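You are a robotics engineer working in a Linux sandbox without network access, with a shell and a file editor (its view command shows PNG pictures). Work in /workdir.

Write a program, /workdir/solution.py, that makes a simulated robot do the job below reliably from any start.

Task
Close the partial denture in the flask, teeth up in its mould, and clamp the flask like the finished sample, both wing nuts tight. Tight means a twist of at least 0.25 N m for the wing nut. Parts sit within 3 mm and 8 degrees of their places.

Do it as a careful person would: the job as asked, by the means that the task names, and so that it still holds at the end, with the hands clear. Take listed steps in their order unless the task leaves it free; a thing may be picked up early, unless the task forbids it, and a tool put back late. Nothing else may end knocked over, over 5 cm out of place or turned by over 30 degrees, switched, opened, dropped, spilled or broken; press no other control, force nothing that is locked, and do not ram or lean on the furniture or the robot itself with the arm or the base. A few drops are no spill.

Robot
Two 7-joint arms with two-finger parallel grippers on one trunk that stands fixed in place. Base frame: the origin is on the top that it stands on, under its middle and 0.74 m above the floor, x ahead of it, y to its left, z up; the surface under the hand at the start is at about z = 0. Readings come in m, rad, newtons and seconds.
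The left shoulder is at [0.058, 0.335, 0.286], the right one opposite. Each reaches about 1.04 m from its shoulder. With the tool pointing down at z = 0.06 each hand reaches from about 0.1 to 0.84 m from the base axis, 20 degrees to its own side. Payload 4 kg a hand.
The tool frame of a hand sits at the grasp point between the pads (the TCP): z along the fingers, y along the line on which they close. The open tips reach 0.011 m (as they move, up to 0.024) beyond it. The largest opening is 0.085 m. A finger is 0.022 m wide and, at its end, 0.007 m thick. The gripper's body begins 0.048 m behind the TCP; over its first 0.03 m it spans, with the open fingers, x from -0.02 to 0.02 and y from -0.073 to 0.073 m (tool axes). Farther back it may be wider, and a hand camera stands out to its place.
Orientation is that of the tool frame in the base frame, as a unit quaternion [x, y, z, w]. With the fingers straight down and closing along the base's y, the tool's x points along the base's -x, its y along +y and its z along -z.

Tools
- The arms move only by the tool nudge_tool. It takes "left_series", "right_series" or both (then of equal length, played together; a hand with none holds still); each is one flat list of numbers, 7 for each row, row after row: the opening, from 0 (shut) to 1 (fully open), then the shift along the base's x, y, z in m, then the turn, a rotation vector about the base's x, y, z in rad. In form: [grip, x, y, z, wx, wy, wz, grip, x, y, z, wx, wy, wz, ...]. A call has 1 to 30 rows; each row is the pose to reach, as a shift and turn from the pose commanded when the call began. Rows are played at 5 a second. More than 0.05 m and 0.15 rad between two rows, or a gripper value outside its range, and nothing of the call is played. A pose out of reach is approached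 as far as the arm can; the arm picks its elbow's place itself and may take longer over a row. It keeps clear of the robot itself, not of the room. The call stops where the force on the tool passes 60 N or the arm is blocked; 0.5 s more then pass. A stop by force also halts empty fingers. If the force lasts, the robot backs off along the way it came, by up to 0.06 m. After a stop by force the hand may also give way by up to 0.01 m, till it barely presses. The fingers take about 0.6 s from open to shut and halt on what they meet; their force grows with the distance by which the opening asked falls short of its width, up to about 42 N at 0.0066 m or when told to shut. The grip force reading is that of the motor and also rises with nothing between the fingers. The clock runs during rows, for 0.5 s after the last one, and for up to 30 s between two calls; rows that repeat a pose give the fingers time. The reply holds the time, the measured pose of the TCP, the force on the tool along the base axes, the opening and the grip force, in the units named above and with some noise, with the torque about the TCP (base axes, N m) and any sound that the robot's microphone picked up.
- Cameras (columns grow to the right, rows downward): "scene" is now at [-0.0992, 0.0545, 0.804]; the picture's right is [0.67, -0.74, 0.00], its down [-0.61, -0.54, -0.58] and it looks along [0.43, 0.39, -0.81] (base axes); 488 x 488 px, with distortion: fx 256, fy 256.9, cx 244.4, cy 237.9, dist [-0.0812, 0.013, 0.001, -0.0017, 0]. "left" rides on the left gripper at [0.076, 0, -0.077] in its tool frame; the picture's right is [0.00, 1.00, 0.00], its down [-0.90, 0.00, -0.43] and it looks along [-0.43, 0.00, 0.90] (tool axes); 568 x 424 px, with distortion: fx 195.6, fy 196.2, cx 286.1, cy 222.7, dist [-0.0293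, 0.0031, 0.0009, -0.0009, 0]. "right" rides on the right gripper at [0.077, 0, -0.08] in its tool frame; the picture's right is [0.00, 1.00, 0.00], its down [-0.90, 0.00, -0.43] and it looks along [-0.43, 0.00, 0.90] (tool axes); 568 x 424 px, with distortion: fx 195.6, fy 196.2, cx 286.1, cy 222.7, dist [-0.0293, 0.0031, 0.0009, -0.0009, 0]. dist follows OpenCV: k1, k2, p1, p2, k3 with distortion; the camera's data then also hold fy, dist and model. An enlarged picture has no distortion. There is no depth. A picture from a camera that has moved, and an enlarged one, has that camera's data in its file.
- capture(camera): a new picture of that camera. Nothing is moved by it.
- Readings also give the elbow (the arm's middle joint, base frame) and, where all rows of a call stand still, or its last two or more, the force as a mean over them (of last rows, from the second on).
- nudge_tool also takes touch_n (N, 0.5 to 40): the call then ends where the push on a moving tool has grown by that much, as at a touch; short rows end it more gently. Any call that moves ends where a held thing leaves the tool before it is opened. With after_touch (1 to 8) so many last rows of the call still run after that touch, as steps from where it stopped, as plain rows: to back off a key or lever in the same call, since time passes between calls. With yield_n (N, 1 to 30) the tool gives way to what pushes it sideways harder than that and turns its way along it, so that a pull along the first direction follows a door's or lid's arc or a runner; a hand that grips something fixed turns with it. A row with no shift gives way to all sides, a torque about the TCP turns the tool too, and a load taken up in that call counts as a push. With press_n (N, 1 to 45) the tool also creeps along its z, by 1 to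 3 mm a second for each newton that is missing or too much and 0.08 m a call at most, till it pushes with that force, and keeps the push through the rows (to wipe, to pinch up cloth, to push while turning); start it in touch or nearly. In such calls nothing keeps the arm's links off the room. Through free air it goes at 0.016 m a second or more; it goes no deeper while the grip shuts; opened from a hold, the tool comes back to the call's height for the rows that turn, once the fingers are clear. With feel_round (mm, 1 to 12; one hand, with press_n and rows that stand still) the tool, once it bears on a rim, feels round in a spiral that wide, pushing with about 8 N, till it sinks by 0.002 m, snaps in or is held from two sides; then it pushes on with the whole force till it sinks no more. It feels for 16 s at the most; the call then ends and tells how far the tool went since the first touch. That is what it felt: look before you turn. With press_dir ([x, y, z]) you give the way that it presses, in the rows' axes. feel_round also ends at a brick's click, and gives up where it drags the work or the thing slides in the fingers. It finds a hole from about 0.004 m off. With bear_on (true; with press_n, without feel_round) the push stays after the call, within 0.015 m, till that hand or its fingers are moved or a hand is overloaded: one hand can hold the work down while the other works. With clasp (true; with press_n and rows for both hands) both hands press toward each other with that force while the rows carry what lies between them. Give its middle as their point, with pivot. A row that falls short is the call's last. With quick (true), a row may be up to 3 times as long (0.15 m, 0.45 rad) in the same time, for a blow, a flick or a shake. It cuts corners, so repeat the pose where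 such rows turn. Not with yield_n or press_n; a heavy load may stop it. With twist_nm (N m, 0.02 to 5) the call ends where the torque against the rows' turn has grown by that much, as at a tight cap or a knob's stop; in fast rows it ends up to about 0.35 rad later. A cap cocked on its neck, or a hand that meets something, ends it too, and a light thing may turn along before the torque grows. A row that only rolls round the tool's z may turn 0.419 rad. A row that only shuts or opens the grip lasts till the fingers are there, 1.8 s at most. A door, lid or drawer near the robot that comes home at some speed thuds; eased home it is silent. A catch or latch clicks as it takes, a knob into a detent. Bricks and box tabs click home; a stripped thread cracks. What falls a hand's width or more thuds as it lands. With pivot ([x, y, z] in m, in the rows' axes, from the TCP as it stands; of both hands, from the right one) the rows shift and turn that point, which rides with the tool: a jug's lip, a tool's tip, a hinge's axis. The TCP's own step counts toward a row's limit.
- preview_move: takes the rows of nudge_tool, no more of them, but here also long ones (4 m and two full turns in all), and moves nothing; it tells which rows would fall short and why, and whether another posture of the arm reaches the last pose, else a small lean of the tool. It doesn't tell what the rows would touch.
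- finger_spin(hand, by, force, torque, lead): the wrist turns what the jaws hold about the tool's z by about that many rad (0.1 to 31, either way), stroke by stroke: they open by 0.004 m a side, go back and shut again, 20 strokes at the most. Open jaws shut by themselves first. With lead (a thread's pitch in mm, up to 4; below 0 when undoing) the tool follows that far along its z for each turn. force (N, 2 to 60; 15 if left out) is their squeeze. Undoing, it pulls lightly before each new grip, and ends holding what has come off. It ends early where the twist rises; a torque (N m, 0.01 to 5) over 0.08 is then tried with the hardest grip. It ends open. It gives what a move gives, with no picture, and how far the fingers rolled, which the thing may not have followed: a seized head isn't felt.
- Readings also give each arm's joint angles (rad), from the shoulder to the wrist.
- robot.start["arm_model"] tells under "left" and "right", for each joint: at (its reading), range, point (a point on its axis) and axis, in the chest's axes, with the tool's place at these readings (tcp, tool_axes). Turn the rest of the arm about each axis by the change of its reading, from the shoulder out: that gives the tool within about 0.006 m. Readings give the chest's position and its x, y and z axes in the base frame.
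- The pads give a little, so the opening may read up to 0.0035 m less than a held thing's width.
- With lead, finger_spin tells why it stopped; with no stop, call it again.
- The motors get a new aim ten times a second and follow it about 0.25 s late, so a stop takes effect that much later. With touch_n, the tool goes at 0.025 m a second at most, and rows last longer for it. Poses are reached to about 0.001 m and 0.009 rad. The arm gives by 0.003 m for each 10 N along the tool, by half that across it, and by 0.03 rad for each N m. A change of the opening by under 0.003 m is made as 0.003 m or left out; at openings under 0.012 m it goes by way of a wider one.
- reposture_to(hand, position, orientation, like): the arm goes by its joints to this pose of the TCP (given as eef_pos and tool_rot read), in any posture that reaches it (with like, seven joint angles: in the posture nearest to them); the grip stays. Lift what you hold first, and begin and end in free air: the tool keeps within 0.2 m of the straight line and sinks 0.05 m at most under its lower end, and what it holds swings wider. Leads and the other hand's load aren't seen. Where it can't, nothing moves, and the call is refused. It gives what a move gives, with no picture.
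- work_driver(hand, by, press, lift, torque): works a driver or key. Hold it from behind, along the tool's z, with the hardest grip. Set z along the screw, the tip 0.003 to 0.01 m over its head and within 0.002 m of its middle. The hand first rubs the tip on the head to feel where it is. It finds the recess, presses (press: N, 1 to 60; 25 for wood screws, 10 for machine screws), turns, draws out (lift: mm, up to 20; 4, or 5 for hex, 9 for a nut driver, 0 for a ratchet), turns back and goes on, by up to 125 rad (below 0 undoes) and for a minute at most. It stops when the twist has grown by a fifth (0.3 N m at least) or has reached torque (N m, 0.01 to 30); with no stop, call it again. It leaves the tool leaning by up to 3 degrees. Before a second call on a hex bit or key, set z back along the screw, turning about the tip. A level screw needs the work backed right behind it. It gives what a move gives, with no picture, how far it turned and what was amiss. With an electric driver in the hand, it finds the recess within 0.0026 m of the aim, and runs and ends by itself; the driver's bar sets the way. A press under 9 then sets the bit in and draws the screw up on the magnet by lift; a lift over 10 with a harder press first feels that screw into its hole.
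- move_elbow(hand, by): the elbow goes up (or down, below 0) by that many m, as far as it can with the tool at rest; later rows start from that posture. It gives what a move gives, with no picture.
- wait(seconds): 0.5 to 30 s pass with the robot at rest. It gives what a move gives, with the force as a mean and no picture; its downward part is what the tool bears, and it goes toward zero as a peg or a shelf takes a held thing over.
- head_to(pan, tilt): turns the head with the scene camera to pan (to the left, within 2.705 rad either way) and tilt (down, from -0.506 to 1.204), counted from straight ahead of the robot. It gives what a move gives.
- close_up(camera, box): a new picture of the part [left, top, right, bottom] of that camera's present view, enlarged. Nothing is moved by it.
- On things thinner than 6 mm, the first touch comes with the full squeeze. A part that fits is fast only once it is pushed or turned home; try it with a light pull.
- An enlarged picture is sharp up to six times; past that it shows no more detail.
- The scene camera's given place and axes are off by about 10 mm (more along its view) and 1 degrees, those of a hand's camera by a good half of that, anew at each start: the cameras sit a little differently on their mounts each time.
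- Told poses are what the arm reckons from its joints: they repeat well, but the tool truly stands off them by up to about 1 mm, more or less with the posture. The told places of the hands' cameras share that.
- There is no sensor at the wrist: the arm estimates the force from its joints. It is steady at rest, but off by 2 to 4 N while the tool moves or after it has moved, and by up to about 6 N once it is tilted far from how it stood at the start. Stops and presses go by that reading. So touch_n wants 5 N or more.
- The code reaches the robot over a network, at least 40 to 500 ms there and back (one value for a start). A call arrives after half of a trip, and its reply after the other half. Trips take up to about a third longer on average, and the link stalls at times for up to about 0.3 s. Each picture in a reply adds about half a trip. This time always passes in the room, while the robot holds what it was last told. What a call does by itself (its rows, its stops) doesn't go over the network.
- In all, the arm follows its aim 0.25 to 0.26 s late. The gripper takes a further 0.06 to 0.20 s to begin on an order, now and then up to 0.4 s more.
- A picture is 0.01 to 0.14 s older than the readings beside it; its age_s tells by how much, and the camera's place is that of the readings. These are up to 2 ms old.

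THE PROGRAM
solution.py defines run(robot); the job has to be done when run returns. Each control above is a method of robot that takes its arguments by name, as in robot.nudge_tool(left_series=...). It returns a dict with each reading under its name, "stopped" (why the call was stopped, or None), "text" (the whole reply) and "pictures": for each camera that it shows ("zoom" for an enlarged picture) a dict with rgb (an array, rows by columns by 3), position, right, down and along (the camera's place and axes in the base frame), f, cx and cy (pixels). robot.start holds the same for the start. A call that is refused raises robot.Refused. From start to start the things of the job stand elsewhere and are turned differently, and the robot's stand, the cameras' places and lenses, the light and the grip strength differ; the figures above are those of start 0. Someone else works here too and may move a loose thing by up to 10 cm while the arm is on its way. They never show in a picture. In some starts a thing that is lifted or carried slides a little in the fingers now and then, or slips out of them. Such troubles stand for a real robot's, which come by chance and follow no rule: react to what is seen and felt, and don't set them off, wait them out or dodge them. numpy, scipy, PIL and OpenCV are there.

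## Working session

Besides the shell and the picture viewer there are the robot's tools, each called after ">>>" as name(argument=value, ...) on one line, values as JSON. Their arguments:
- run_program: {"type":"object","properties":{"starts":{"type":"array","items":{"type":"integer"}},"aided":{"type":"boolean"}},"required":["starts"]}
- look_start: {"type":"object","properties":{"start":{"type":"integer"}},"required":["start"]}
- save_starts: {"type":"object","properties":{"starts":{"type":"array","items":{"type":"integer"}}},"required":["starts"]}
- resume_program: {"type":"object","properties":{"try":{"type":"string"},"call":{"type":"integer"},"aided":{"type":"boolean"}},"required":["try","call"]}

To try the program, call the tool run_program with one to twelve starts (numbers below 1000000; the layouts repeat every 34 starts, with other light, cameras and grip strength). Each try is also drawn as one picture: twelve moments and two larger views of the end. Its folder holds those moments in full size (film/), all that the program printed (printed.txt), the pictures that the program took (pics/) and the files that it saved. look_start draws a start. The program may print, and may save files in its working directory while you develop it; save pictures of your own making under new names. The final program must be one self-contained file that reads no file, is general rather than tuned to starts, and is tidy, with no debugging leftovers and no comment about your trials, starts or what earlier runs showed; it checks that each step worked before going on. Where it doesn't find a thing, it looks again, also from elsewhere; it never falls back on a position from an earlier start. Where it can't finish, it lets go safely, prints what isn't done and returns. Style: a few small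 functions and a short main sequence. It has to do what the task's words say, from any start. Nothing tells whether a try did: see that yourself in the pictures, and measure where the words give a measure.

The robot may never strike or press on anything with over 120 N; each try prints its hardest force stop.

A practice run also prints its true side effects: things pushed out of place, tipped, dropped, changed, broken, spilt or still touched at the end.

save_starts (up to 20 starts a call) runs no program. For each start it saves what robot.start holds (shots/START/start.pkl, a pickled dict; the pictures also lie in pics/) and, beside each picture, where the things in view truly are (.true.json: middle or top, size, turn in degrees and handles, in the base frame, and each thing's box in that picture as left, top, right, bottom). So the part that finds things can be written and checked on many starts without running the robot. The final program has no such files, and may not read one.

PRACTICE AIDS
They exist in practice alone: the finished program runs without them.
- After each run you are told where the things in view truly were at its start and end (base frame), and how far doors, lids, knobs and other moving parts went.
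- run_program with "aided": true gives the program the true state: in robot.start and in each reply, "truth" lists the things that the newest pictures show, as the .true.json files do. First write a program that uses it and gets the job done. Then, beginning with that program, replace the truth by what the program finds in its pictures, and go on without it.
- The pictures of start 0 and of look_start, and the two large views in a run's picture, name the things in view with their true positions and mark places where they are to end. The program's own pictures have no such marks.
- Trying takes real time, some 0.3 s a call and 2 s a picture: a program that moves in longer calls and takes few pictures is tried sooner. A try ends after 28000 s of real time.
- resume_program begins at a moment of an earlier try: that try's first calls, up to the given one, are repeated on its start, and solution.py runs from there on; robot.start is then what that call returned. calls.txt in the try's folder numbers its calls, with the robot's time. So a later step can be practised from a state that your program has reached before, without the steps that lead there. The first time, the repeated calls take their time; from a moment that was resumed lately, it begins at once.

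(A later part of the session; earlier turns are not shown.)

```bash
cd /workdir && cat src/d_*.py
```

```text
# ---------------------------------------------------------------- the parts

@dataclass(eq=False)
class Rest:
    """A way in which a part usually lies on the table."""
    warmth: float = None        # log of red over blue about its middle, less that of the table
    pose: np.ndarray = field(default_factory=frame)


@dataclass(eq=False)
class Kind:
    """Each hold is the axis along which the fingers close, the point between their pads and the width there (mm).

    The first hold is the one with which the part is put in its place.
    """
    name: str
    shape: Shape
    holds: list
    rests: list
    seat: float = 0.0           # the height of its foot over that of the part that it goes onto
    hover: float = 0.0          # how high over its seat it is lined up
    telltale: Shape = None      # the edges that tell one end from the other


@cache
def stack(count):
    by_stud = [(X, (x, 0, 63), 8) for x in (-58, 58)]
    return Kind("clamp", Shape(stack_faces(count), 1.3), by_stud, [Rest(None if count else 0.1)])


def by_walls(z):
    return [(Y, (0, 0, z), 56), (X, (0, 0, z), 78), *[(Y, (x, 0, z + 4), 56) for x in (-21, 21)],
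            *[(X, (0, y, z + 4), 78) for y in (-11, 11)]]


X, Y, Z = range(3)
STUDS = (-0.058, 0.058)
TIGHT = 0.5     # N m; twice what is asked, as the readings are noisy
DENTURE_SHAPE = Shape(denture_faces(), 0.5)
SAMPLE = Kind("finished sample", Shape(stack_faces(7), 1.3), [], [Rest(0.66)])
LOWER = Kind("lower flask half", Shape(lower_faces(), 0.9), by_walls(12), [Rest(0.58)], 0.012, 0.008,
             Shape(mould_faces(), 0.5))
DENTURE = Kind("denture", DENTURE_SHAPE, [(Y, (6, 0, 13), 10), (X, (0, 0, 8), 36), (Z, (4, 0, 7.5), 15)], [Rest(0.48)],
               0.0183, 0.009, DENTURE_SHAPE)
RING = Kind("flask ring", Shape(ring_faces(), 0.9), by_walls(11), [Rest(0.15)], 0.022, 0.014)
LID = Kind("flask lid", Shape(lid_faces(), 0.7), by_walls(12), [Rest(1.28)], 0.018, 0.01)
BAR = Kind("pressure bar", Shape(bar_faces(), 0.8), [(Y, (x, 0, 7), 22) for x in (0, -40, 40)], [Rest(0.33)], 0.067, 0.034)
NUT = Kind("wing nut", Shape(nut_faces(), 0.5),
           [(Y, (0, 0, 10), 17), (X, (0, 0, 20), 40), (X, (0, 0, 16), 40), (Z, (0, 0, 9), 18)],
           [Rest(0.25), Rest(0.17, frame((0, 0.0105, 0.0085), (np.pi / 2, 0, 0)))], 0.0175, 0.015)
ON_TABLE = (0.01, 0.01, 0.0002, 0.002, 0.002, 0.2)


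def resting(shape, turn):
    """The pose of a shape that is so turned and touches the table."""
    pose = frame(turn=turn)
    return raised(pose, max(0, -apply(pose, shape.points)[:, 2].min()))


def attitude(shape, pose):
    """The shape laid squarely on the table, with the same side up as it has at this pose."""
    axis = np.abs(pose[2, :3]).argmax()
    up = np.eye(3)[axis] * np.sign(pose[2, axis])
    return resting(shape, np.cross(up, (0, 0, np.pi / 2)) + (np.pi * (up[2] < 0), 0, 0))


@dataclass(eq=False)
class Part:
    kind: Kind
    base: "Part" = None         # the part that it goes onto
    offset: float = 0.0         # where along that part
    pose: np.ndarray = None
    seen: bool = False          # whether it is believed to be at that pose
    lead: float = 0.0           # how much better that pose has fitted than the one half a turn round
    former: list = field(default_factory=list)      # poses from which it had to be moved to another spot
    seated: bool = False
    slack: float = 12 * np.pi   # of a nut on its stud: the angle still to turn until it meets the bar
    twists: list = field(default_factory=list)      # felt while it was tightened

    @property
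    def points(self):
        return apply(self.pose, self.kind.shape.points)

    @property
    def mesh(self):
        return apply(self.pose, self.kind.shape.triangles)

    @property
    def seat(self):
        return self.base.pose @ frame((self.offset, 0, self.kind.seat))

    @property
    def tight(self):
        return sum(self.twists[-2:]) > 2 * TIGHT or sum(self.twists[-5:]) > 5 * 0.75 * TIGHT

    @property
    def seats(self):
        turns = {NUT: (np.pi / 2, -np.pi / 2), DENTURE: (0,)}.get(self.kind, (0, np.pi))
        return [self.seat @ flat(0, 0, turn) for turn in turns]


# ---------------------------------------------------------------- the map of the table

CELL, CORNER, CELLS = 0.003, np.array([-0.6, -1.2]), (540, 800)
LEVELS = (0.005, 0.012, 0.02, 0.03, 0.045, 0.06, 0.08, 0.1, 0.12, 0.15, 0.17)
UNSEEN = 0.18
POSTS = (((0, 0), 1.0), ((0.06, 0.33), 0.35), ((0.06, -0.33), 0.35))


def cells(points):
    index = np.clip(np.round((points[..., :2] - CORNER) / CELL).astype(int), 0, np.array(CELLS) - 1)
    return index[..., 0], index[..., 1]


def grown(grid, by):
    size = 2 * round(by / CELL) + 1
    return cv2.dilate(grid, cv2.getStructuringElement(cv2.MORPH_ELLIPSE, (size, size)))


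def painted(mesh, grid=None, corner=CORNER):
    """A grid that holds the height of these triangles over each cell."""
    grid = np.zeros(CELLS, np.float32) if grid is None else grid
    for triangle in mesh[np.argsort(mesh[:, :, 2].max(1))]:
        corners = np.round((triangle[:, 1::-1] - corner[::-1]) / CELL * 16).astype(np.int32)
        cv2.fillConvexPoly(grid, corners, float(triangle[:, 2].max()), shift=4)
    return grid


def tints(view):
    """Each pixel's blue over red, its green over both and its brightness, as logs; and whether it is smooth there."""
    red, green, blue = np.log(view.image + 4).transpose(2, 0, 1)
    return (np.dstack([blue - red, green - (red + blue) / 2, blue]),
            cv2.morphologyEx(blue, cv2.MORPH_GRADIENT, np.ones((3, 3))) < 0.1)


def table_blue(views):
    """The table is the bluest of the large plain things: how blue it is in one camera's views."""
    plain = [tint[smooth & (np.abs(tint[..., 1]) < 0.1) & (tint[..., 2] > 4), 0][::20] for tint, smooth in map(tints, views)]
    return np.percentile(np.concatenate(plain), 80)


def bare_table(view, blue):
    """Which pixels show the bare table, and how warm its colour is."""
    tint, smooth = tints(view)
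    bluish = (np.abs(tint[..., 0] - blue) < 0.18) & (np.abs(tint[..., 1]) < 0.1) & (tint[..., 2] > 4)
    if bluish.mean() < 0.02:
        return np.zeros(smooth.shape, np.uint8), -blue
    usual = np.median(tint[bluish], axis=0)
    off = cv2.GaussianBlur(tint, (0, 0), 1) - usual
    bare = smooth & (np.abs(off[..., 0]) < 0.14) & (np.abs(off[..., 1]) < 0.04) & (off[..., 2] > -0.6)
    _, patches = cv2.connectedComponents(cv2.morphologyEx(bare.astype(np.uint8), cv2.MORPH_OPEN, np.ones((7, 7))))
    bright = np.bincount(patches.ravel(), off[..., 2].ravel() + 0.3) > 0
    return (bright[patches] & (patches > 0)).astype(np.uint8), -usual[0]


def carve(views):
    """For each cell, the lowest height through which some view shows the bare table."""
    heights = np.full(CELLS, UNSEEN, np.float32)
    i, j = np.ogrid[:CELLS[0], :CELLS[1]]
    blues = {arm: table_blue([view for view in views if view.arm is arm]) for arm in {view.arm for view in views}}
    for view in views:
        view.bare, view.warmth = bare_table(view, blues[view.arm])
        lens = np.array([[view.f, 0, view.centre[0]], [0, view.f, view.centre[1]], [0, 0, 1]]) @ inv(view.camera)[:3]
        for z in LEVELS:
            m = lens @ np.array([[0, CELL, CORNER[0]], [CELL, 0, CORNER[1]], [0, 0, z], [0, 0, 1]])
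            free = cv2.warpPerspective(view.bare, m, CELLS[::-1], flags=cv2.INTER_NEAREST | cv2.WARP_INVERSE_MAP)
            heights[(free > 0) & (m[2, 0] * j + m[2, 1] * i + m[2, 2] > 0) & (heights > z)] = z
    return np.where(heights > LEVELS[0], heights, 0)


def post_gap(points):
    """How near these points come to the robot's mast and to the columns of its arms."""
    return min(np.where(points[..., 2] < top, norm(points[..., :2] - place, axis=-1), 1).min() for place, top in POSTS) - 0.046


def obstacles(heights, parts):
    """From the carved map: the table's top, and safe heights for all that is on it except these parts."""
    table = np.zeros(CELLS, np.uint8)
    cv2.fillConvexPoly(table, cv2.convexHull(cv2.findNonZero((heights == 0).astype(np.uint8))), 1)
    known = grown((painted(np.concatenate([part.mesh for part in parts])) > 0).astype(np.uint8), 0.015) > 0
    posts = np.zeros(CELLS, np.uint8)
    posts[cells(np.array([place for place, _ in POSTS]))] = 1
    posts = grown(posts, 0.06) > 0
    result = np.minimum(0.7 * (CELL * cv2.distanceTransform(1 - table, cv2.DIST_L2, 5) - 0.05), UNSEEN).clip(0)
    count, labels = cv2.connectedComponents(((heights > 0) & (grown(1 - table, 0.021) == 0)).astype(np.uint8))
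    for blob in (labels == label for label in range(1, count)):
        if blob.sum() > 12 and known[blob].mean() < 0.6:
            unknown = heights * (blob & ~known & ~posts)
            if not posts[blob].any():   # it may be wider at the top than at the foot
                unknown = grown((unknown > 0) * unknown.max(), 0.15 * unknown.max())
            result = np.maximum(result, unknown)
    return grown(1 - table, 0.03) == 0, result


# ---------------------------------------------------------------- finding the parts

@cache
def stencils(kind, rest):
    """For each heading, a filter that answers to the part's outline with bare table round it."""
    result = []
    for yaw in np.radians(np.arange(0, 180 if upright(rest.pose) else 360, 10)):
        mesh = apply(flat(0, 0, yaw) @ rest.pose, kind.shape.triangles)
        half = round(np.abs(mesh[..., :2]).max() / CELL) + 6
        height = painted(mesh, np.zeros((2 * half + 1,) * 2, np.float32), np.full(2, -half * CELL))
        core, whole = height > 0.15 * height.max(), binary_fill_holes(height).astype(np.uint8)
        rim = grown(whole, 0.012) - grown(whole, 0.006)
        result.append((yaw, (core / core.sum() - rim / rim.sum()).astype(np.float32)))
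    return result


def likely_places(occupied, wanted, kind, rest):
    """Where the map shows something with the outline of such a part, and how clearly."""
    yaws, filters = zip(*stencils(kind, rest))
    answers = np.array([cv2.filter2D(occupied, -1, f) for f in filters])
    best = answers.max(0) * wanted
    for _ in range(8):
        i, j = np.unravel_index(best.argmax(), CELLS)
        if best[i, j] > 0.4:
            yield flat(*(CORNER + CELL * np.array([i, j])), yaws[answers[:, i, j].argmax()]), best[i, j]
        cv2.circle(best, (int(j), int(i)), 8, 0, -1)


def clearness(view, place, radius):
    """How good a view is of this place: near, steep, and with bare table to be seen round it."""
    if not view.shows(view.pixels(place), 15):
        return 0
    pixels = view.pixels(np.c_[circle(radius) + place[:2], np.zeros(20)])
    bare = view.bare[tuple(pixels[view.shows(pixels)].round().astype(int).T[::-1])].sum() / 20
    return bare ** 2 * view.camera[2, 3] / norm(view.camera[:3, 3] - place) ** 2


def warmth(view, kind, pose):
    a, b = 0.55 * kind.shape.points.max(0)[:2]
    height = 0.012 if kind.name == "clamp" else 0.7 * kind.shape.points[:, 2].max()
    middle = np.array([(x * a, y * b, height) for x, y in product(np.linspace(-1, 1, 7), repeat=2)])
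    red, _, blue = np.log(sample(view.image, view.pixels(apply(pose, middle))[None])[0] + 4).T
    return np.mean(red - blue) - view.warmth


def examine(views, kind, rest, place):
    """Fits a part to the clearest views of a place; the score is for its edges and its colour."""
    radius = norm(kind.shape.points[:, :2], axis=1).max()
    clear = np.array([clearness(view, place[:3, 3], radius + 0.008) for view in views])
    views = [views[i] for i in np.argsort(-clear)[:2] if clear[i] >= 0.3 * clear.max()]
    turns = np.radians((-8, 0, 8) if radius > 0.03 else range(-40, 41, 10))
    starts = [place @ flat(0, 0, turn + flip) @ rest.pose for turn in turns for flip in (0, np.pi)]
    fits = [search(view, kind.shape, starts, 0.007, (0.01, 0.01, 0.0001, 0.0005, 0.0005, 0.2), keep=2) for view in views]
    off = 0 if rest.warmth is None else min(abs(warmth(v, kind, f.pose) - rest.warmth) for v, f in zip(views, fits))
    return Fit(max(fits, key=lambda f: f.score).pose, np.mean([f.score for f in fits]) - 0.6 * max(0, off - 0.15))


def area(kind, pose):
    """The cells on and closely round a part."""
    grid = np.zeros(CELLS, np.uint8)
    i, j = cells(apply(pose, kind.shape.points))
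    cv2.fillConvexPoly(grid, cv2.convexHull(np.c_[j, i].astype(np.int32)), 1)
    return grown(grid, 0.003) > 0


def identify(views, heights, missing, known):
    """Gives each missing part the place that fits it best among those that no other part has."""
    occupied, free = (heights > 0).astype(np.float32), np.ones(CELLS, bool)
    for part in known:
        free &= ~area(part.kind, part.pose)
    found = [(outline + f.score, kind, rest, f.pose)
             for kind in {part.kind for part in missing} for rest in kind.rests
             for place, outline in likely_places(occupied, free, kind, rest)
             for f in [examine(views, kind, rest, place)] if f.score > 0.4 and outline + f.score > 1.27]
    for _, kind, rest, pose in sorted(found, key=lambda entry: -entry[0]):
        part = next((part for part in missing if part.kind is kind and not part.seen), None)
        if part and free[area(kind, pose)].mean() > 0.7:
            part.pose, part.seen, part.lead = levelled(pose @ inv(rest.pose)) @ rest.pose, True, 0.0
            free &= ~area(kind, pose)


# ---------------------------------------------------------------- finding a part that may lie anyhow

WAYS = 12       # the directions of edges that are told apart


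def new_edges(view, known):
    """For each direction, how far (m) each pixel is from an edge that the known things do not explain."""
    doubled, strength = slopes(view.image)
    angle = np.arctan2(doubled[..., 1], doubled[..., 0]) / 2
    edges = cv2.Canny(*[(10 * np.sqrt(strength) * f(angle)).astype(np.int16) for f in (np.cos, np.sin)], 30, 55, L2gradient=True)
    meshes = [thing.mesh for thing in known]
    for i, thing in enumerate(known):
        shape, cover = thing.kind.shape, meshes[:i] + meshes[i + 1:]
        pose = fit(view, shape, thing.pose, (0.001, 0.001, 0.0002, 0.002, 0.002, 0.02), cover).pose
        for pixel in view.pixels(apply(pose, shape.points[visible_edges(view, shape, pose, cover, 5000)])):
            cv2.circle(edges, pixel.round().astype(int).tolist(), 2, 0, -1)
    return np.array([cv2.distanceTransform(((edges == 0) | (np.cos(2 * (angle - way)) < 0.85)).astype(np.uint8), cv2.DIST_L2, 3)
                     for way in np.arange(WAYS) * np.pi / WAYS]) * view.camera[2, 3] / view.f


def nearness(view, shape, index, poses, reach):
    """For each of some poses that are much alike, how near the given edge points come to new edges."""
    points, pose = shape.points[index], poses[len(poses) // 2]
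    _, normals = edge_normals(view, apply(pose, points), shape.tangents[index] @ pose[:3, :3].T)
    ways = np.round(np.arctan2(normals[:, 1], normals[:, 0]) * WAYS / np.pi).astype(int) % WAYS
    pixels = np.clip(view.pixels(points @ poses[:, :3, :3].transpose(0, 2, 1) + poses[:, None, :3, 3]) + 0.5, 0, view.size - 1)
    return 1 / (1 + (view.gaps[ways, pixels[..., 1].astype(int), pixels[..., 0].astype(int)] / reach) ** 2)


def best_pose(views, shape, poses, reach, indices):
    scores = np.hstack([nearness(view, shape, index, poses, reach) for view, index in zip(views, indices)]).mean(1)
    return Fit(poses[scores.argmax()], scores.max())


def some_edges(views, shape, pose, most):
    return [index[::len(index) // most + 1] for index in (facing_edges(view, shape, pose) for view in views)]


def landings(views, shape, places, support, dice):
    """For many attitudes, most of them near to square, the best place at which to lie on what is there."""
    middle, points = shape.points.mean(0), shape.points[::len(shape.points) // 150]
    sides = np.array([(0, 0, 0), (2, 0, 0), (1, 0, 0), (-1, 0, 0), (0, 1, 0), (0, -1, 0)]) * np.pi / 2
    for side in dice.choice(sides, 1500, p=(0.3, 0.2, 0.17, 0.17, 0.08, 0.08)):
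        tilt = dice.normal(size=3) * dice.choice((0, 0.12, 0.4), 3) * (1, 1, 0)
        turn = flat(0, 0, dice.uniform(0, 2 * np.pi)) @ frame(turn=tilt) @ frame(turn=side) @ frame(-middle)
        poses, body = np.tile(turn, (len(places), 1, 1)), apply(turn, points)
        poses[:, :3, 3] += np.c_[places, (support[cells(places[:, None] + body[:, :2])] - body[:, 2]).max(1)]
        yield best_pose(views, shape, poses, 0.003, some_edges(views, shape, poses[len(poses) // 2], 40))


def climb(views, shape, pose, reach, indices, dice):
    """The best of many poses near this one."""
    middle = shape.points.mean(0)
    radius = norm(shape.points - middle, axis=1).mean()
    for spread in reach * np.array([1.5, 1, 0.6, 0.4]):
        steps, noise = np.tile(np.eye(4), (120, 1, 1)), dice.normal(size=(119, 6)) * (dice.random((119, 6)) < 0.6) * spread
        steps[1:, :3, 3], steps[1:, :3, :3] = noise[:, :3], Rot.from_rotvec(noise[:, 3:] / radius).as_matrix()
        found = best_pose(views, shape, pose @ frame(middle) @ steps @ frame(-middle), reach, indices)
        pose = found.pose
    return found


def distinct(shape, fits, count):
    """The best fits, no two of them alike."""
    kept, corners = [], shape.points[::len(shape.points) // 8]
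    for found in sorted(fits, key=lambda f: -f.score):
        if len(kept) < count and all(np.abs(apply(found.pose, corners) - apply(f.pose, corners)).max() > 0.004 for f in kept):
            kept.append(found)
    return kept


def find_anyhow(views, shape, places, known):
    """The pose, at one of the places and on top of the known things, that explains most of the new edges."""
    dice, cover, middle = np.random.default_rng(0), [thing.mesh for thing in known], shape.points.mean(0)
    for view in views:
        view.gaps = new_edges(view, known)

    def settle(pose):
        for reach in (0.002, 0.0012, 0.0007):
            pose = climb(views, shape, pose, reach, [visible_edges(view, shape, pose, cover, 200) for view in views], dice).pose
        near = np.hstack([nearness(view, shape, visible_edges(view, shape, pose, cover, 5000), pose[None], 0.0007)[0]
                          for view in views])
        return Fit(pose, (near - 0.25).sum() / sum(len(facing_edges(view, shape, frame(pose[:3, 3]))) for view in views))

    support = cv2.erode(painted(np.concatenate(cover)), np.ones((3, 3))) if cover else np.zeros(CELLS)
    fits = list(landings(views, shape, places, support, dice))
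    for count, reach in ((200, 0.003), (60, 0.002)):
        fits = [climb(views, shape, f.pose, reach, some_edges(views, shape, f.pose, 80), dice) for f in distinct(shape, fits, count)]
    best = max((settle(f.pose) for f in distinct(shape, fits, 12)), key=lambda f: f.score)
    twins = [best.pose @ frame(middle, np.pi * axis) @ frame(-middle) for axis in np.eye(3)]
    return max([best, *map(settle, twins)], key=lambda f: f.score)
```

```bash
cd /workdir && cat src/e_*.py
```

```text
# ---------------------------------------------------------------- planning

HOVER = 0.055       # the hand waits this high over a grip
SPARE = 0.012       # the jaws open this much wider than what they take


class Bench:
    """The arms, the parts and all else that is known about the table."""

    def __init__(self, robot):
        self.arms = [Arm(robot, "left"), Arm(robot, "right")]
        self.clamp, self.sample = Part(stack(0)), Part(SAMPLE)
        lower = Part(LOWER, self.clamp)
        ring = Part(RING, lower)
        self.bar = Part(BAR, self.clamp)
        self.flask = [lower, Part(DENTURE, lower), ring, Part(LID, ring), self.bar]
        self.nuts = [Part(NUT, self.bar, stud) for stud in STUDS]
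        self.parts = [self.clamp, *self.flask, *self.nuts]
        self.table, self.others = None, np.full(CELLS, UNSEEN, np.float32)
        self.worker = None
        eye = robot.start["pictures"]["scene"]
        self.middle = (np.array(eye["position"]) - np.array(eye["along"]) * eye["position"][2] / eye["along"][2])[:2]

    @property
    def things(self):
        return [part for part in self.parts + [self.sample] if part.pose is not None]

    @property
    def stack(self):
        return [self.clamp] + [part for part in self.parts if part.seated]

    def room(self, without=()):
        meshes = [part.mesh for part in self.things if part not in without]
        return Room(np.maximum(self.others, painted(np.concatenate(meshes))) if meshes else self.others)

    def near(self, part, radius):
        return [other for other in self.things if other is not part and other.seen
                and norm(other.pose[:2, 3] - part.pose[:2, 3]) < radius]

    def cover(self, part):
        """The meshes of the other parts nearby, which may hide this one."""
        return [other.mesh for other in self.near(part, 0.2)]


def lean_cost(lean):
    """A negative lean brings the camera down toward the table, and costs more."""
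    return abs(lean) + 2 * max(0, -lean - 0.36)


class Room:
    """The heights over which a hand has to stay, with narrow and with wide margins."""

    def __init__(self, heights):
        self.narrow = np.maximum(heights, grown(heights * (heights > 0.04), 0.006))
        self.wide, self.generous = grown(heights, 0.012), grown(heights, 0.024)

    def cost(self, arm, tool, width):
        """How awkward a pose of the tool is; infinite where the hand can't be."""
        radius, bearing, _, _, lean = arm.polar(tool)
        if not 0.245 < radius < 0.68 or abs(tool[2, 1]) > 0.5:
            return np.inf
        swivel, bend, twist = np.abs(arm.posture(tool)[4:])
        if bend > 2 or (abs(lean) > 0.15 and (bend < 0.3 or swivel > 1.9)):
            return np.inf
        points = apply(tool, hand_points(min(WIDEST, width + SPARE)))
        gap = post_gap(points)
        if gap < 0.004 or (points[:, 2] < self.narrow[cells(points)]).any():
            return np.inf
        close = (points[:, 2] < self.wide[cells(points)]).any()
        return (close + 20 * max(0, 0.04 - gap) + 0.1 * twist ** 2 + 3 * max(0, twist - 2.6) + lean_cost(lean)
                + 2 * abs(tool[2, 1]) + 0.3 * swivel ** 2 + 15 * max(0, 0.3 - radius, radius - 0.6) + max(0, -arm.side * bearing - 1.2))


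@dataclass
class Grip:
    pose: np.ndarray    # of the tool, in the part's frame
    width: float
    cost: float = 0.0


def grip_for(lying, hold, flip=1, lean=0.0, cost=0.0):
    """The grip from above on a part that lies squarely on the table."""
    axis, point, width = hold
    x, y, z = apply(lying, np.array(point) / 1000)
    across = flip * lying[:2, axis]
    pads = down((x, y, max(z, 0.007) + 0.006 * abs(np.sin(lean))), np.arctan2(-across[0], across[1]), lean)
    return Grip(inv(lying) @ pads @ frame((0, 0, 0.005 - fingertip(width / 1000))), width / 1000, cost)


def all_grips(kind, lying):
    holds = [hold for hold in kind.holds if abs(lying[2, hold[0]]) < 0.5]
    return [grip_for(lying, hold, flip, lean, 0.4 * min(i, 3)) for i, hold in enumerate(holds) for flip in (1, -1)
            for lean in np.radians((0, -20, -40, 15, 30, 45, 60))]


def seating_grips(kind):
    return [grip_for(frame(), kind.holds[0], flip) for flip in (1, -1)]


def tipping(kind, lying, grip):
    """Where a part that has been turned up in this grip can be let go, so that it tips onto its foot."""
    angle = np.radians(65 if lying[2, 2] < -0.5 else 20)
    return min((resting(kind.shape, sign * angle * grip.pose[:3, 1]) for sign in (1, -1)), key=lambda pose: (pose @ grip.pose)[2, 2])


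def tipping_grips(kind, lying):
    """The grips with which a part that is not upright can be set up; the best first."""
    grips = []
    for grip in (grip for grip in all_grips(kind, lying) if abs(grip.pose[2, 1]) < 0.5):
        taking, leaving = lying @ grip.pose, tipping(kind, lying, grip) @ grip.pose
        if all(abs(leaning(tool)) < 1.35 and apply(tool, hand_points(grip.width))[:, 2].min() > 0.001 for tool in (taking, leaving)):
            grips.append(Grip(grip.pose, grip.width, 0.65 * lean_cost(leaning(leaving)) ** 2 + 15 * max(0, 0.07 - leaving[2, 3])))
    return sorted(grips, key=lambda grip: grip.cost + lean_cost(leaning(lying @ grip.pose)))


def detours(a, b):
    """Ways between two places in an arm's polar coordinates, the plainest first."""
    upright = [np.array([0.42, p[1], p[2], np.clip(p[3], -2, 2), 0]) for p in (a, b)]
    ahead = (upright[0] + upright[1]) / 2 * (1, 0, 1, 1, 1)
    return ([a, b], [a, np.r_[b[0], a[1], b[2:]], b], [a, np.r_[a[0], b[1], a[2:]], b],
            [a, *upright, b], [a, ahead, b], [a, upright[0], ahead, upright[1], b])


def sweep(arm, knots):
    """Polar coordinates along the knots, close enough together for the rows of a call."""
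    line = [knots[0]]
    for a, b in zip(knots, knots[1:]):
        poses = [arm.pose_at(*p) for p in np.linspace(a, b, 9)]
        steps = np.array([change(p, q) for p, q in zip(poses, poses[1:])])
        count = int(8 * max(norm(steps[:, :3], axis=1).max() / 0.04, norm(steps[:, 3:], axis=1).max() / 0.13)) + 1
        line += list(np.linspace(a, b, count + 1)[1:])
    return np.array(line)


def path_over(room, arm, knots, start, goal, load, land):
    """Poses along the knots, high enough for the hand; a load is kept as low as the things below allow."""
    body, line = np.vstack([hand_points(arm.opening), load]), sweep(arm, knots)
    points = np.array([apply(arm.pose_at(*p), body) for p in line])
    needed = line[:, 2] + (room.generous[cells(points)] + 0.015 - points[..., 2]).max(1)
    line[:, 2] = maximum_filter1d(needed, 3) if len(load) else np.maximum(line[:, 2], needed.max())
    poses = [arm.pose_at(*p) for p in line]
    if post_gap(np.array([apply(pose, body) for pose in poses[1:]])) < 0.002:
        return None
    corners = [start, poses[0], *poses, poses[-1], *([goal] if land else [])]
    return [pose for a, b in zip(corners, corners[1:]) for pose in between(a, b, 0.045, 0.14)]


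def route(room, arm, goal, load=np.zeros((0, 3)), before=(), land=True):
    """Poses that lead over all that is in between to the goal, or to above it, in a good posture; or None.

    They start where the arm is or, to plan ahead, at the end of the poses given as before.
    """
    start, joints = (before[-1], arm.posture(before[-1])) if before else (arm.pose, arm.joints)
    a, b = arm.polar(start), arm.polar(goal)
    a[3] = arm.wound(start, joints)
    twists = sorted((t for t in b[3] + np.array([0, -2, 2]) * np.pi if abs(t) < 3.7), key=lambda t: abs(t - a[3]) + 2 * abs(t))
    for knots in (way for ways in zip(*[detours(a, np.r_[b[:3], t, b[4]]) for t in twists]) for way in ways):
        path = path_over(room, arm, knots, start, goal, load, land)
        if path:
            postures = arm.foresee(joints, path)
            if (postures[:, 5].min() > min(0.06, joints[5] - 0.03) and postures[:, 7].min() > min(0.36, postures[0, 7] - 0.02)
                    and arm.reaches(*([before] if before else []), path)):
                return path
    return None


def travel(bench, arm, goal):
    """Takes a hand, with what it holds, over everything to the goal."""
    room = bench.room(without=[arm.load])
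    load = load_points(arm.load, arm.grip) if arm.load else np.zeros((0, 3))
    path = route(room, arm, goal, load)
    if not path:
        radius, bearing, height, twist, _ = arm.polar(down(goal[:3, 3], heading(goal)))
        upright = route(room, arm, arm.pose_at(np.clip(radius, 0.32, 0.58), bearing, height, twist, 0), load, land=False)
        if upright:
            arm.follow(upright)
        arm.call("move_elbow", hand=arm.name, by=0.3)
        path = route(room, arm, goal, load)
    if not path:
        raise Trouble(f"the {arm.name} arm found no way to where it was needed")
    arm.follow(path)
    arm.raise_elbow()


def make_way(bench, arm):
    """Sends the other arm to wait at its side, unless it is there."""
    other = next(other for other in bench.arms if other is not arm)
    if norm(change(other.pose, other.station(54))[:3]) > 0.02:
        travel(bench, other, other.station(54))


@dataclass
class Move:
    """An arm takes a part with a grip and lets it go at the goal."""
    arm: Arm
    grip: Grip
    goal: np.ndarray
    result: np.ndarray = None       # where it should then lie on the table; None if the goal is its seat


def load_points(part, grip):
    return apply(inv(grip.pose), part.kind.shape.points[::12])


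def first_possible(bench, room, part, arms, grips, moves):
    """The first move that an arm can really make; moves(arm, grip) gives the choices."""
    takes = list(product(arms, grips))
    costs = [room.cost(arm, part.pose @ grip.pose, grip.width) + grip.cost for arm, grip in takes]
    for i in [i for i in np.argsort(costs) if costs[i] < np.inf][:14]:
        arm, grip = takes[i]
        options = list(islice(moves(arm, grip), 4))
        if not options:
            continue
        make_way(bench, arm)
        there = route(room, arm, part.pose @ grip.pose)
        for move in options if there else ():
            if route(room, arm, move.goal @ grip.pose, load_points(part, grip), before=there):
                return move
    return None


def seating_moves(bench, part):
    around = bench.room(without=[part, *bench.stack])

    def moves(arm, grip):
        costs = [(around.cost(arm, seat @ grip.pose, grip.width), seat) for seat in part.seats]
        return (Move(arm, grip, seat) for cost, seat in sorted(costs, key=lambda c: c[0]) if cost < np.inf)
    return moves


def can_work(room, arm, clamp):
    """Whether an arm can fill the clamp and turn both nuts where it stands."""
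    radii, bearings = np.array([arm.polar(down(apply(clamp, (x, 0, 0)), 0))[:2] for x in STUDS]).T
    if radii.min() < 0.26 or radii.max() > 0.63 or (arm.side * bearings).min() < -1.3:
        return False
    tools = [arm.pose_at(r, b, 0.1, twist, 0) for r, b in zip(radii, bearings) for twist in np.linspace(-2.1, 2.1, 7)]
    tools += [clamp @ down((0, 0, 0.037), yaw) for yaw in (0, np.pi)]
    return (post_gap(np.array([apply(tool, hand_points(0.06)) for tool in tools])) > 0.02
            and all(room.cost(arm, tool, 0.05) < np.inf for tool in tools))


def spots(bench, room, part, lying):
    """Free places where the part, lying so, is handy for the working arm; the nearest first."""
    arm, outline = bench.worker, apply(lying, part.kind.shape.points[::6])
    onward = seating_grips(part.kind) if upright(lying) else tipping_grips(part.kind, lying)[:2]
    places = [arm.column + radius * np.array([np.cos(bearing), np.sin(bearing)])
              for radius in np.arange(0.3, 0.57, 0.035) for bearing in arm.side * np.arange(-1.2, 2.2, 0.035 / radius)]
    places.sort(key=lambda p: norm(p - part.pose[:2, 3]) + 0.3 * norm(p - bench.clamp.pose[:2, 3]))

    def handy(tool, width):
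        return room.cost(arm, tool, width) < 0.35 + lean_cost(leaning(tool))

    for place in (p for p in places if bench.table[cells(p)] and not room.generous[cells(p)]):
        for level in (flat(*place, yaw) for yaw in np.radians(range(0, 360, 20))):
            under = cells(apply(level, outline))
            if bench.table[under].all() and not room.generous[under].any():
                if can_work(room, arm, level) if part is bench.clamp else any(
                        handy(level @ lying @ grip.pose, grip.width) for grip in onward):
                    yield level


def table_moves(bench, room, part, result, release=None):
    """The moves to free spots at which the part ends up lying as told; release(grip) is how it is let go."""
    free = list(islice(spots(bench, room, part, result), 1500))

    def moves(arm, grip):
        goal, start, tried = release(grip) if release else result, arm.polar(part.pose @ grip.pose), list(part.former)
        costs = [room.cost(arm, tool, grip.width) + norm((arm.polar(tool) - start) * (2, 0.8, 0, 0.1, 0))
                 for tool in (level @ goal @ grip.pose for level in free)]
        for level in (free[i] for i in np.argsort(costs) if costs[i] < np.inf):
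            if all(norm(change(level @ result, other) * (10, 10, 0, 1, 1, 1)) > 1 for other in tried):
                tried.append(level @ result)
                yield Move(arm, grip, level @ goal, level @ result)
    return moves


def next_move(bench, part):
    """The move that does most for a part: to its seat, else setting it up, else to a handier spot."""
    room, kind, lying = bench.room(without=[part]), part.kind, attitude(part.kind.shape, part.pose)
    move = None
    if not upright(lying):
        moves = table_moves(bench, room, part, frame(), lambda grip: tipping(kind, lying, grip))
        move = first_possible(bench, room, part, bench.arms, tipping_grips(kind, lying), moves)
    elif part is not bench.clamp and np.allclose(part.pose, levelled(part.pose), atol=0.001):
        move = first_possible(bench, room, part, [bench.worker], seating_grips(kind), seating_moves(bench, part))
    if not move:
        part.former.append(part.pose)
        move = first_possible(bench, room, part, bench.arms, all_grips(kind, lying), table_moves(bench, room, part, lying))
    if not move:
        raise Trouble(f"no way was found to move the {kind.name}")
    return move


def choose_worker(bench):
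    """The arm that can work at the clamp where it stands, or else that has the most parts in easy reach."""
    room = bench.room(without=[bench.clamp])

    def merit(arm):
        radii = np.array([norm(part.pose[:2, 3] - arm.column) for part in bench.parts])
        return 10 * can_work(room, arm, bench.clamp.pose) + ((radii > 0.25) & (radii < 0.65)).sum() - radii.mean()
    bench.worker = max(bench.arms, key=merit)
```

```bash
cd /workdir && cat src/f_*.py
```

```text
# ---------------------------------------------------------------- looking round

STATIONS = np.array((138, 96, 54, 12, -30, -72))
OUTLOOKS = ((0, 0.35, 90), (21, 0.5, -90), (10, 0.45, 0))       # added bearing, radius and twist
NEARBY = 0.125      # how far from its last place a lost part is sought at first
TILES = [(x, y, x + 0.5, y + 0.5) for x in (0, 0.25, 0.5) for y in (0, 0.35)]


def go_to_look(bench, arm, pose):
    """Brings a hand's camera to a pose; tells whether it could."""
    try:
        make_way(bench, arm)
        travel(bench, arm, pose)
    except Trouble:
        return False
    if not arm.calibrated:
        arm.calibrate()
    if arm.opening != WIDEST:
        arm.jaws(WIDEST)
    return True


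def look_round(bench, place, radius, outlook):
    """Pictures of the table from all the arms' stations that lie within the radius of a place."""
    views = []
    for arm in bench.arms:
        size = np.tile(arm.robot.start["pictures"][arm.name]["rgb"].shape[1::-1], 2)
        stations = [arm.station(bearing, *outlook[1:]) for bearing in STATIONS + outlook[0]]
        stations = [pose for pose in stations if norm(pose[:2, 3] - place) < radius]
        if stations and norm(stations[0] - arm.pose) > norm(stations[-1] - arm.pose):
            stations.reverse()
        for pose in stations:
            if go_to_look(bench, arm, pose):
                views += [arm.picture(size * tile) for tile in TILES]
    return views


def find_missing(bench, place, radii):
    """Looks ever farther round a place until all parts are found; returns the carved map."""
    views = []
    for radius, outlook in zip(radii, OUTLOOKS):
        views += look_round(bench, place, radius, outlook)
        heights, before = carve(views), bench.clamp.pose
        missing = [part for part in bench.parts + [bench.sample] if not part.seen]
        identify(views, heights, missing, [part for part in bench.things if part.seen and not part.seated])
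        for part in bench.stack[1:]:
            part.pose = bench.clamp.pose @ inv(before) @ part.pose
        if all(part.seen for part in bench.parts):
            return heights
    raise Trouble("not found: " + ", ".join(part.kind.name for part in bench.parts if not part.seen))


def survey(bench):
    """Finds the parts, maps all else that is on the table and decides which arm does the work."""
    for arm in bench.arms:
        if not arm.calibrated:
            make_way(bench, next(other for other in bench.arms if other is not arm))
    heights = find_missing(bench, bench.middle, (0.62, 0.8, 2))
    bench.table, bench.others = obstacles(heights, bench.things)
    choose_worker(bench)


def look_closely(bench, part):
    """Looks from all round at where a part was last, and finds it however it lies; tells whether it is there."""
    shape, place = part.kind.shape, part.pose[:3, 3] * (1, 1, 0)
    arm = min(bench.arms, key=lambda arm: abs(norm(place[:2] - arm.column) - 0.45) - 0.1 * (arm is bench.worker))
    radius, bearing = arm.polar(down(place, 0))[:2]
    poses = [arm.pose_at(np.clip(radius, 0.32, 0.58), bearing, 0.21, twist, 0) @ frame((0.04, 0, 0))
             for twist in np.copysign(2.3, arm.twist) * np.linspace(1, -1, 4)]
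    views = [arm.look(place + np.c_[circle(NEARBY + 0.02), np.zeros(20)]) for pose in poses if go_to_look(bench, arm, pose)]
    places = np.array([(place + step)[:2] for step in level_shifts(NEARBY, 0.005) if norm(step) < NEARBY])
    places = places[((grown(carve(views), 0.021) > 0) & (bench.others == 0))[cells(places)]]
    if len(views) < 2 or not len(places):
        return False
    found = find_anyhow(views, shape, places, bench.near(part, 0.3))
    if found.score < 0.1:
        return False
    lying = attitude(shape, found.pose)
    square = levelled(found.pose @ inv(lying)) @ lying
    on_table = np.abs(apply(square, shape.points) - apply(found.pose, shape.points))[:, 2].max() < 0.003
    part.pose, part.seen, part.lead = square if on_table else found.pose, True, 0.0
    return True


def find_again(bench):
    """Finds the parts that have slipped or been moved."""
    for part in bench.parts:
        if not part.seen and (part is bench.clamp or not look_closely(bench, part)):
            bench.clamp.kind = stack(len(bench.stack) - 1)
            try:
                find_missing(bench, part.pose[:2, 3], (0.3, 0.62, 2))
            finally:
                bench.clamp.kind = stack(0)
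            if part is not bench.clamp:
                look_closely(bench, part)


def turned(pose, angles):
    return [changed(pose, np.array([0, 0, 0, 0, 0, angle])) for angle in angles]


def right_way_round(view, part, cover):
    """Turns a part's pose by half a turn where its two ends fit the picture better so."""
    if part.kind.telltale:
        poses = part.pose, part.pose @ HALF_TURN
        scores = [fit(view, part.kind.telltale, pose, (0.0005,) * 3 + (0.005,) * 3, cover).score for pose in poses]
        part.lead += scores[0] - scores[1]
        if part.lead < 0:
            part.pose, part.lead = poses[1], -part.lead


def locate(bench, arm, part):
    """Finds a part exactly from the hand that hovers over it."""
    view, cover = arm.look(part.points, margin=22), bench.cover(part)
    found = search(view, part.kind.shape, turned(part.pose, np.linspace(-0.24, 0.24, 7)), 0.015, ON_TABLE, cover)
    if found.score < 0.4:
        part.seen = False
        raise Trouble(f"the {part.kind.name} is not where it was")
    part.pose = found.pose
    right_way_round(view, part, cover)


def locate_base(bench, view, base, span):
    """Finds the part that another goes onto; the clamp and all that is in it follow."""
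    starts = turned(base.pose, np.linspace(-8, 8, 5) * span)
    found = search(view, base.kind.shape, starts, span, ON_TABLE, bench.cover(base))
    if found.score < 0.35:
        bench.clamp.seen = False
        raise Trouble(f"the {base.kind.name} is not where it was")
    drift = levelled(found.pose) @ inv(levelled(base.pose))
    for part in bench.stack:
        part.pose = drift @ part.pose


def look_at_seat(arm, part):
    near = norm(part.base.points - part.seat[:3, 3], axis=1) < max(0.05, part.kind.shape.points[:, 0].max() + 0.02)
    return arm.look(np.vstack([part.points, part.base.points[near]]))


# ---------------------------------------------------------------- moving the parts

def backed(tool, height):
    """The tool drawn back upward, square to the line on which the fingers close."""
    return shifted(tool, height * unit((0, 0, 1) - tool[2, 1] * tool[:3, 1]))


def hover_over(bench, part, move):
    if not move.arm.calibrated:
        move.arm.calibrate()
    move.arm.opening = min(WIDEST, move.grip.width + SPARE)
    travel(bench, move.arm, backed(part.pose @ move.grip.pose, HOVER))


def pick(bench, part, move):
    arm, grip, expected = move.arm, move.grip, part.pose
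    locate(bench, arm, part)
    if norm(change(expected, part.pose)[3:]) > 1:
        raise Trouble(f"the {part.kind.name} lies the other way round")
    tool = part.pose @ grip.pose
    arm.move(backed(tool, HOVER - 0.025))
    arm.move(tool, step=0.006, touch_n=9)
    arm.settle(tool)
    arm.jaws(0)
    if abs(arm.width - grip.width) > 0.004:
        raise Trouble(f"the fingers did not close on the {part.kind.name}")
    arm.load, arm.grip = part, Grip(inv(part.pose) @ arm.pose, arm.width)
    arm.move(raised(arm.pose, 0.015), step=0.008)


def let_go(arm, rise=0.04):
    """Opens the fingers round what they hold and takes the hand straight up."""
    part, arm.load = arm.load, None
    part.pose = arm.pose @ inv(arm.grip.pose)
    arm.jaws(arm.grip.width + SPARE + 0.004)
    arm.move(raised(arm.pose, rise))


def set_down(bench, move):
    """Puts the held part on the table; unless it is sure how it then lies, it is to be looked for."""
    arm, part = move.arm, move.arm.load
    travel(bench, arm, raised(move.goal @ arm.grip.pose, 0.012))
    arm.sink(0.0135)
    let_go(arm)
    part.pose, part.seen = move.result, upright(move.goal) or (part.kind is NUT and abs(move.goal[2, 1]) > 0.9)


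def put_aside(bench, arm):
    """Frees a hand of its load: on a free spot if there is a way to one, else right below."""
    part, room = arm.load, bench.room(without=[arm.load])
    part.pose = arm.pose @ inv(arm.grip.pose)
    for move in islice(table_moves(bench, room, part, attitude(part.kind.shape, part.pose))(arm, arm.grip), 4):
        if route(room, arm, move.goal @ arm.grip.pose, load_points(part, arm.grip)):
            return set_down(bench, move)
    arm.sink(part.points[:, 2].min())
    part.seen = False
    let_go(arm)


def locate_held(bench, view, arm):
    """Finds how a part sits in the fingers: as it was taken, or else slid down or swung in them."""
    part, tool, cover = arm.load, view.tool, bench.cover(arm.load)
    found = search(view, part.kind.shape, [part.pose], 0.003, (0.003, 0.0005, 0.00002, 0.005, 0.005, 0.02), cover, tool)
    starts = [tool @ frame((0, 0, 0.012 + slide), (0, swing, 0)) @ frame((0, 0, -0.012)) @ inv(arm.grip.pose)
              for swing, slide in product(np.linspace(-0.3, 0.3, 7), np.linspace(0, 0.009, 7))]
    slid = search(view, part.kind.shape, starts, 0.0003, (0.00005, 0.0005, 0.002, 0.005, 0.02, 0.02), cover, tool)
    if slid.score > found.score + (0.08 if norm(change(part.pose, found.pose)[:3]) < 0.0016 else -0.04):
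        found = slid
    if found.score < 0.33:
        raise Trouble(f"the {part.kind.name} does not sit in the fingers as it should")
    part.pose, arm.grip = found.pose, Grip(inv(found.pose) @ tool, arm.grip.width)


def line_up(bench, arm, turn, span):
    """Looks at the held part and its seat in one picture; returns the tool's pose with the part seated."""
    part = arm.load
    part.pose = arm.pose @ inv(arm.grip.pose)
    view = look_at_seat(arm, part)
    locate_held(bench, view, arm)
    locate_base(bench, view, part.base, span)
    return part.seat @ turn @ arm.grip.pose


def put_in_place(bench, arm, goal):
    """Carries the held part over its seat and lowers it by sight until it bears on it."""
    part, hover = arm.load, arm.load.kind.hover
    turn = inv(part.seat) @ goal
    travel(bench, arm, raised(goal @ arm.grip.pose, 0.112 - goal[2, 3]))
    tool = line_up(bench, arm, turn, 0.012)
    arm.move(raised(tool, arm.pose[2, 3] - tool[2, 3]))
    arm.move(raised(tool, hover), step=0.006, touch_n=10)
    for attempt, aside in enumerate((0, 0.001, -0.001, 0, 0.002, -0.002)):
        arm.settle(raised(tool, hover))
        tool = line_up(bench, arm, turn, 0.003) @ frame((aside, 0, 0))
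        arm.settle(raised(tool, hover))
        for touch in (6, 12):
            arm.sink(arm.pose[2, 3] - tool[2, 3] + 0.003, touch)
            if arm.pose[2, 3] - tool[2, 3] < 0.0018 + 0.0003 * attempt:
                return
        arm.move(raised(arm.pose, tool[2, 3] + hover - arm.pose[2, 3]))
    raise Trouble(f"the {part.kind.name} does not go into its place")


def check_seated(bench, arm, part):
    """Looks at a part together with its seat, and notes whether it sits right."""
    view, cover = look_at_seat(arm, part), bench.cover(part)
    locate_base(bench, view, part.base, 0.004)
    found = search(view, part.kind.shape, [part.pose], 0.004, (0.003, 0.003, 0.002, 0.04, 0.04, 0.05), cover)
    part.pose, part.seen = found.pose, found.score > 0.35
    right_way_round(view, part, cover)
    seat = min(part.seats, key=lambda seat: abs(change(seat, part.pose)[5]))
    allowed = (0.0025, 0.0025, 0.003, 0.06, 0.06, np.inf if part.kind is NUT else 0.1)
    if part.seen and (np.abs(change(seat, part.pose)) < allowed).all():
        part.pose, part.seated = levelled(part.pose, seat[2, 3]), True


def bring_on(bench, part):
    """Makes one move with a part: to its seat if it can, else to where that will be possible."""
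    move = next_move(bench, part)
    hover_over(bench, part, move)
    if part.base and upright(part.pose) and norm(change(part.seat, part.pose)[:3]) < 0.005:
        check_seated(bench, move.arm, part)
    if part.seated:
        return
    pick(bench, part, move)
    if move.result is not None:
        return set_down(bench, move)
    put_in_place(bench, move.arm, move.goal)
    let_go(move.arm, 0.004 if part.kind is NUT else 0.03)
    check_seated(bench, move.arm, part)
    if not part.seated:
        part.seen = False
        raise Trouble(f"the {part.kind.name} does not sit right")


# ---------------------------------------------------------------- the nuts

PITCH = 0.00125 / (2 * np.pi)   # per radian
ROUND_WINGS = 0.054


def take_nut(bench, arm, nut, ahead=0.0):
    """Shuts the fingers on the hub of a nut on its stud, turned ahead of its wings by the given angle."""
    def tool():
        return nut.pose @ seating_grips(NUT)[0].pose

    def twisted(twist):
        radius, bearing, height, _, _ = arm.polar(down(tool()[:3, 3], 0))
        return arm.pose_at(radius, bearing, height, twist, 0)

    def wings(near):
        return near + wrap(2 * (arm.polar(tool())[3] - ahead - near)) / 2

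    if arm.opening != ROUND_WINGS:
        arm.jaws(ROUND_WINGS)
    if norm(arm.pose[:2, 3] - nut.pose[:2, 3]) > 0.01:
        travel(bench, arm, raised(twisted(wings(0.7)), 0.03))
    else:
        arm.roll(wings(0.7) - arm.twist)
    watch_nut(bench, arm, nut)
    goal = twisted(wings(arm.twist))
    if arm.pose[2, 3] > goal[2, 3] + 0.008:
        arm.move(raised(goal, arm.pose[2, 3] - goal[2, 3]))
        arm.move(goal, step=0.006, touch_n=10)
    arm.settle(goal)
    arm.jaws(0)
    if abs(arm.width - 0.017) > 0.003:
        raise Trouble("the fingers did not close on the nut's hub")


def watch_nut(bench, arm, nut):
    """Looks how far a nut has really turned, and where its stud is now."""
    view = look_at_seat(arm, nut)
    locate_base(bench, view, nut.base, 0.004)
    found = search(view, NUT.shape, turned(nut.pose, np.linspace(-0.6, 0.6, 9)), 0.002,
                   (0.001, 0.001, 0.001, 0.01, 0.01, 0.2), bench.cover(nut))
    if found.score < 0.3:
        raise Trouble("a nut is not to be seen on its stud")
    nut.slack += wrap(heading(found.pose) - heading(nut.pose))
    nut.pose = flat(*found.pose[:2, 3], heading(found.pose), nut.base.pose[2, 3] + 0.01 + PITCH * max(0, nut.slack))


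def turn_nut(arm, nut, angle, **options):
    """Screws the gripped nut down by an angle; returns the twist that the hand then feels."""
    before = arm.twist
    arm.roll(-angle, -PITCH * angle, **options)
    angle = before - arm.twist
    nut.pose, nut.slack = nut.pose @ flat(0, 0, -angle, -PITCH * angle * (nut.slack > 0)), nut.slack - angle
    return arm.read("ft_torque")[2]


def run_down(bench, nut):
    """One stroke that takes a free nut nearer to the bar."""
    arm = bench.worker
    take_nut(bench, arm, nut)
    if turn_nut(arm, nut, min(np.pi, arm.twist + 1.7, nut.slack - 0.5), twist_nm=0.6) > TIGHT:
        nut.slack = 0.0
    arm.jaws(ROUND_WINGS)


def tighten(bench):
    """One short stroke on the nut that is behind, so that the bar comes down level."""
    arm = bench.worker
    nut = max((nut for nut in bench.nuts if not nut.tight), key=lambda nut: nut.slack)
    take_nut(bench, arm, nut, ahead=0.38)
    for _ in range(3):
        if not nut.tight:
            nut.twists.append(turn_nut(arm, nut, 0.24, rest=2))
    arm.jaws(ROUND_WINGS)


# ---------------------------------------------------------------- the job

def free_hands(bench):
    """Puts down what a hand still holds, and takes the hands up off the work."""
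    for arm in bench.arms:
        if arm.load:
            put_aside(bench, arm)
        elif arm.pose[2, 3] < 0.16:
            arm.jaws(max(arm.opening, arm.width + SPARE))
            arm.play(between(arm.pose, raised(arm.pose, 0.05), 0.02, 1))


def repeat(bench, step, until, tries=8):
    """Repeats a step until its aim is met; after a trouble it frees the hands and looks for lost parts."""
    troubles = 0
    for _ in range(40):
        try:
            if troubles:
                free_hands(bench)
            if bench.worker:
                find_again(bench)
            if until():
                return
            step()
        except Trouble as trouble:
            troubles += 1
            print("Trouble:", trouble)
            if troubles == tries:
                raise
    raise Trouble("the work does not get on")


def do_job(bench):
    clamp = bench.clamp
    repeat(bench, lambda: survey(bench), lambda: bench.worker, tries=3)
    repeat(bench, lambda: bring_on(bench, clamp), lambda: can_work(bench.room([clamp]), bench.worker, clamp.pose))
    for part in bench.flask:
        repeat(bench, lambda: bring_on(bench, part), lambda: part.seated)
    for nut in bench.nuts:
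        repeat(bench, lambda: bring_on(bench, nut), lambda: nut.seated)
        repeat(bench, lambda: run_down(bench, nut), lambda: nut.slack < 0.8)
    repeat(bench, lambda: tighten(bench), lambda: all(nut.tight for nut in bench.nuts))


def run(robot):
    bench = Bench(robot)
    try:
        do_job(bench)
        print("The denture is closed in the flask, and both wing nuts are tight.")
    except Trouble as trouble:
        undone = [f"the {part.kind.name} is not in its place" for part in bench.parts[1:] if not part.seated]
        print(f"Stopped, as {trouble}. Not done:", "; ".join(undone or ["the wing nuts are not both tight"]))
    with suppress(Trouble):
        free_hands(bench)
        for arm in bench.arms:
            make_way(bench, arm)
```

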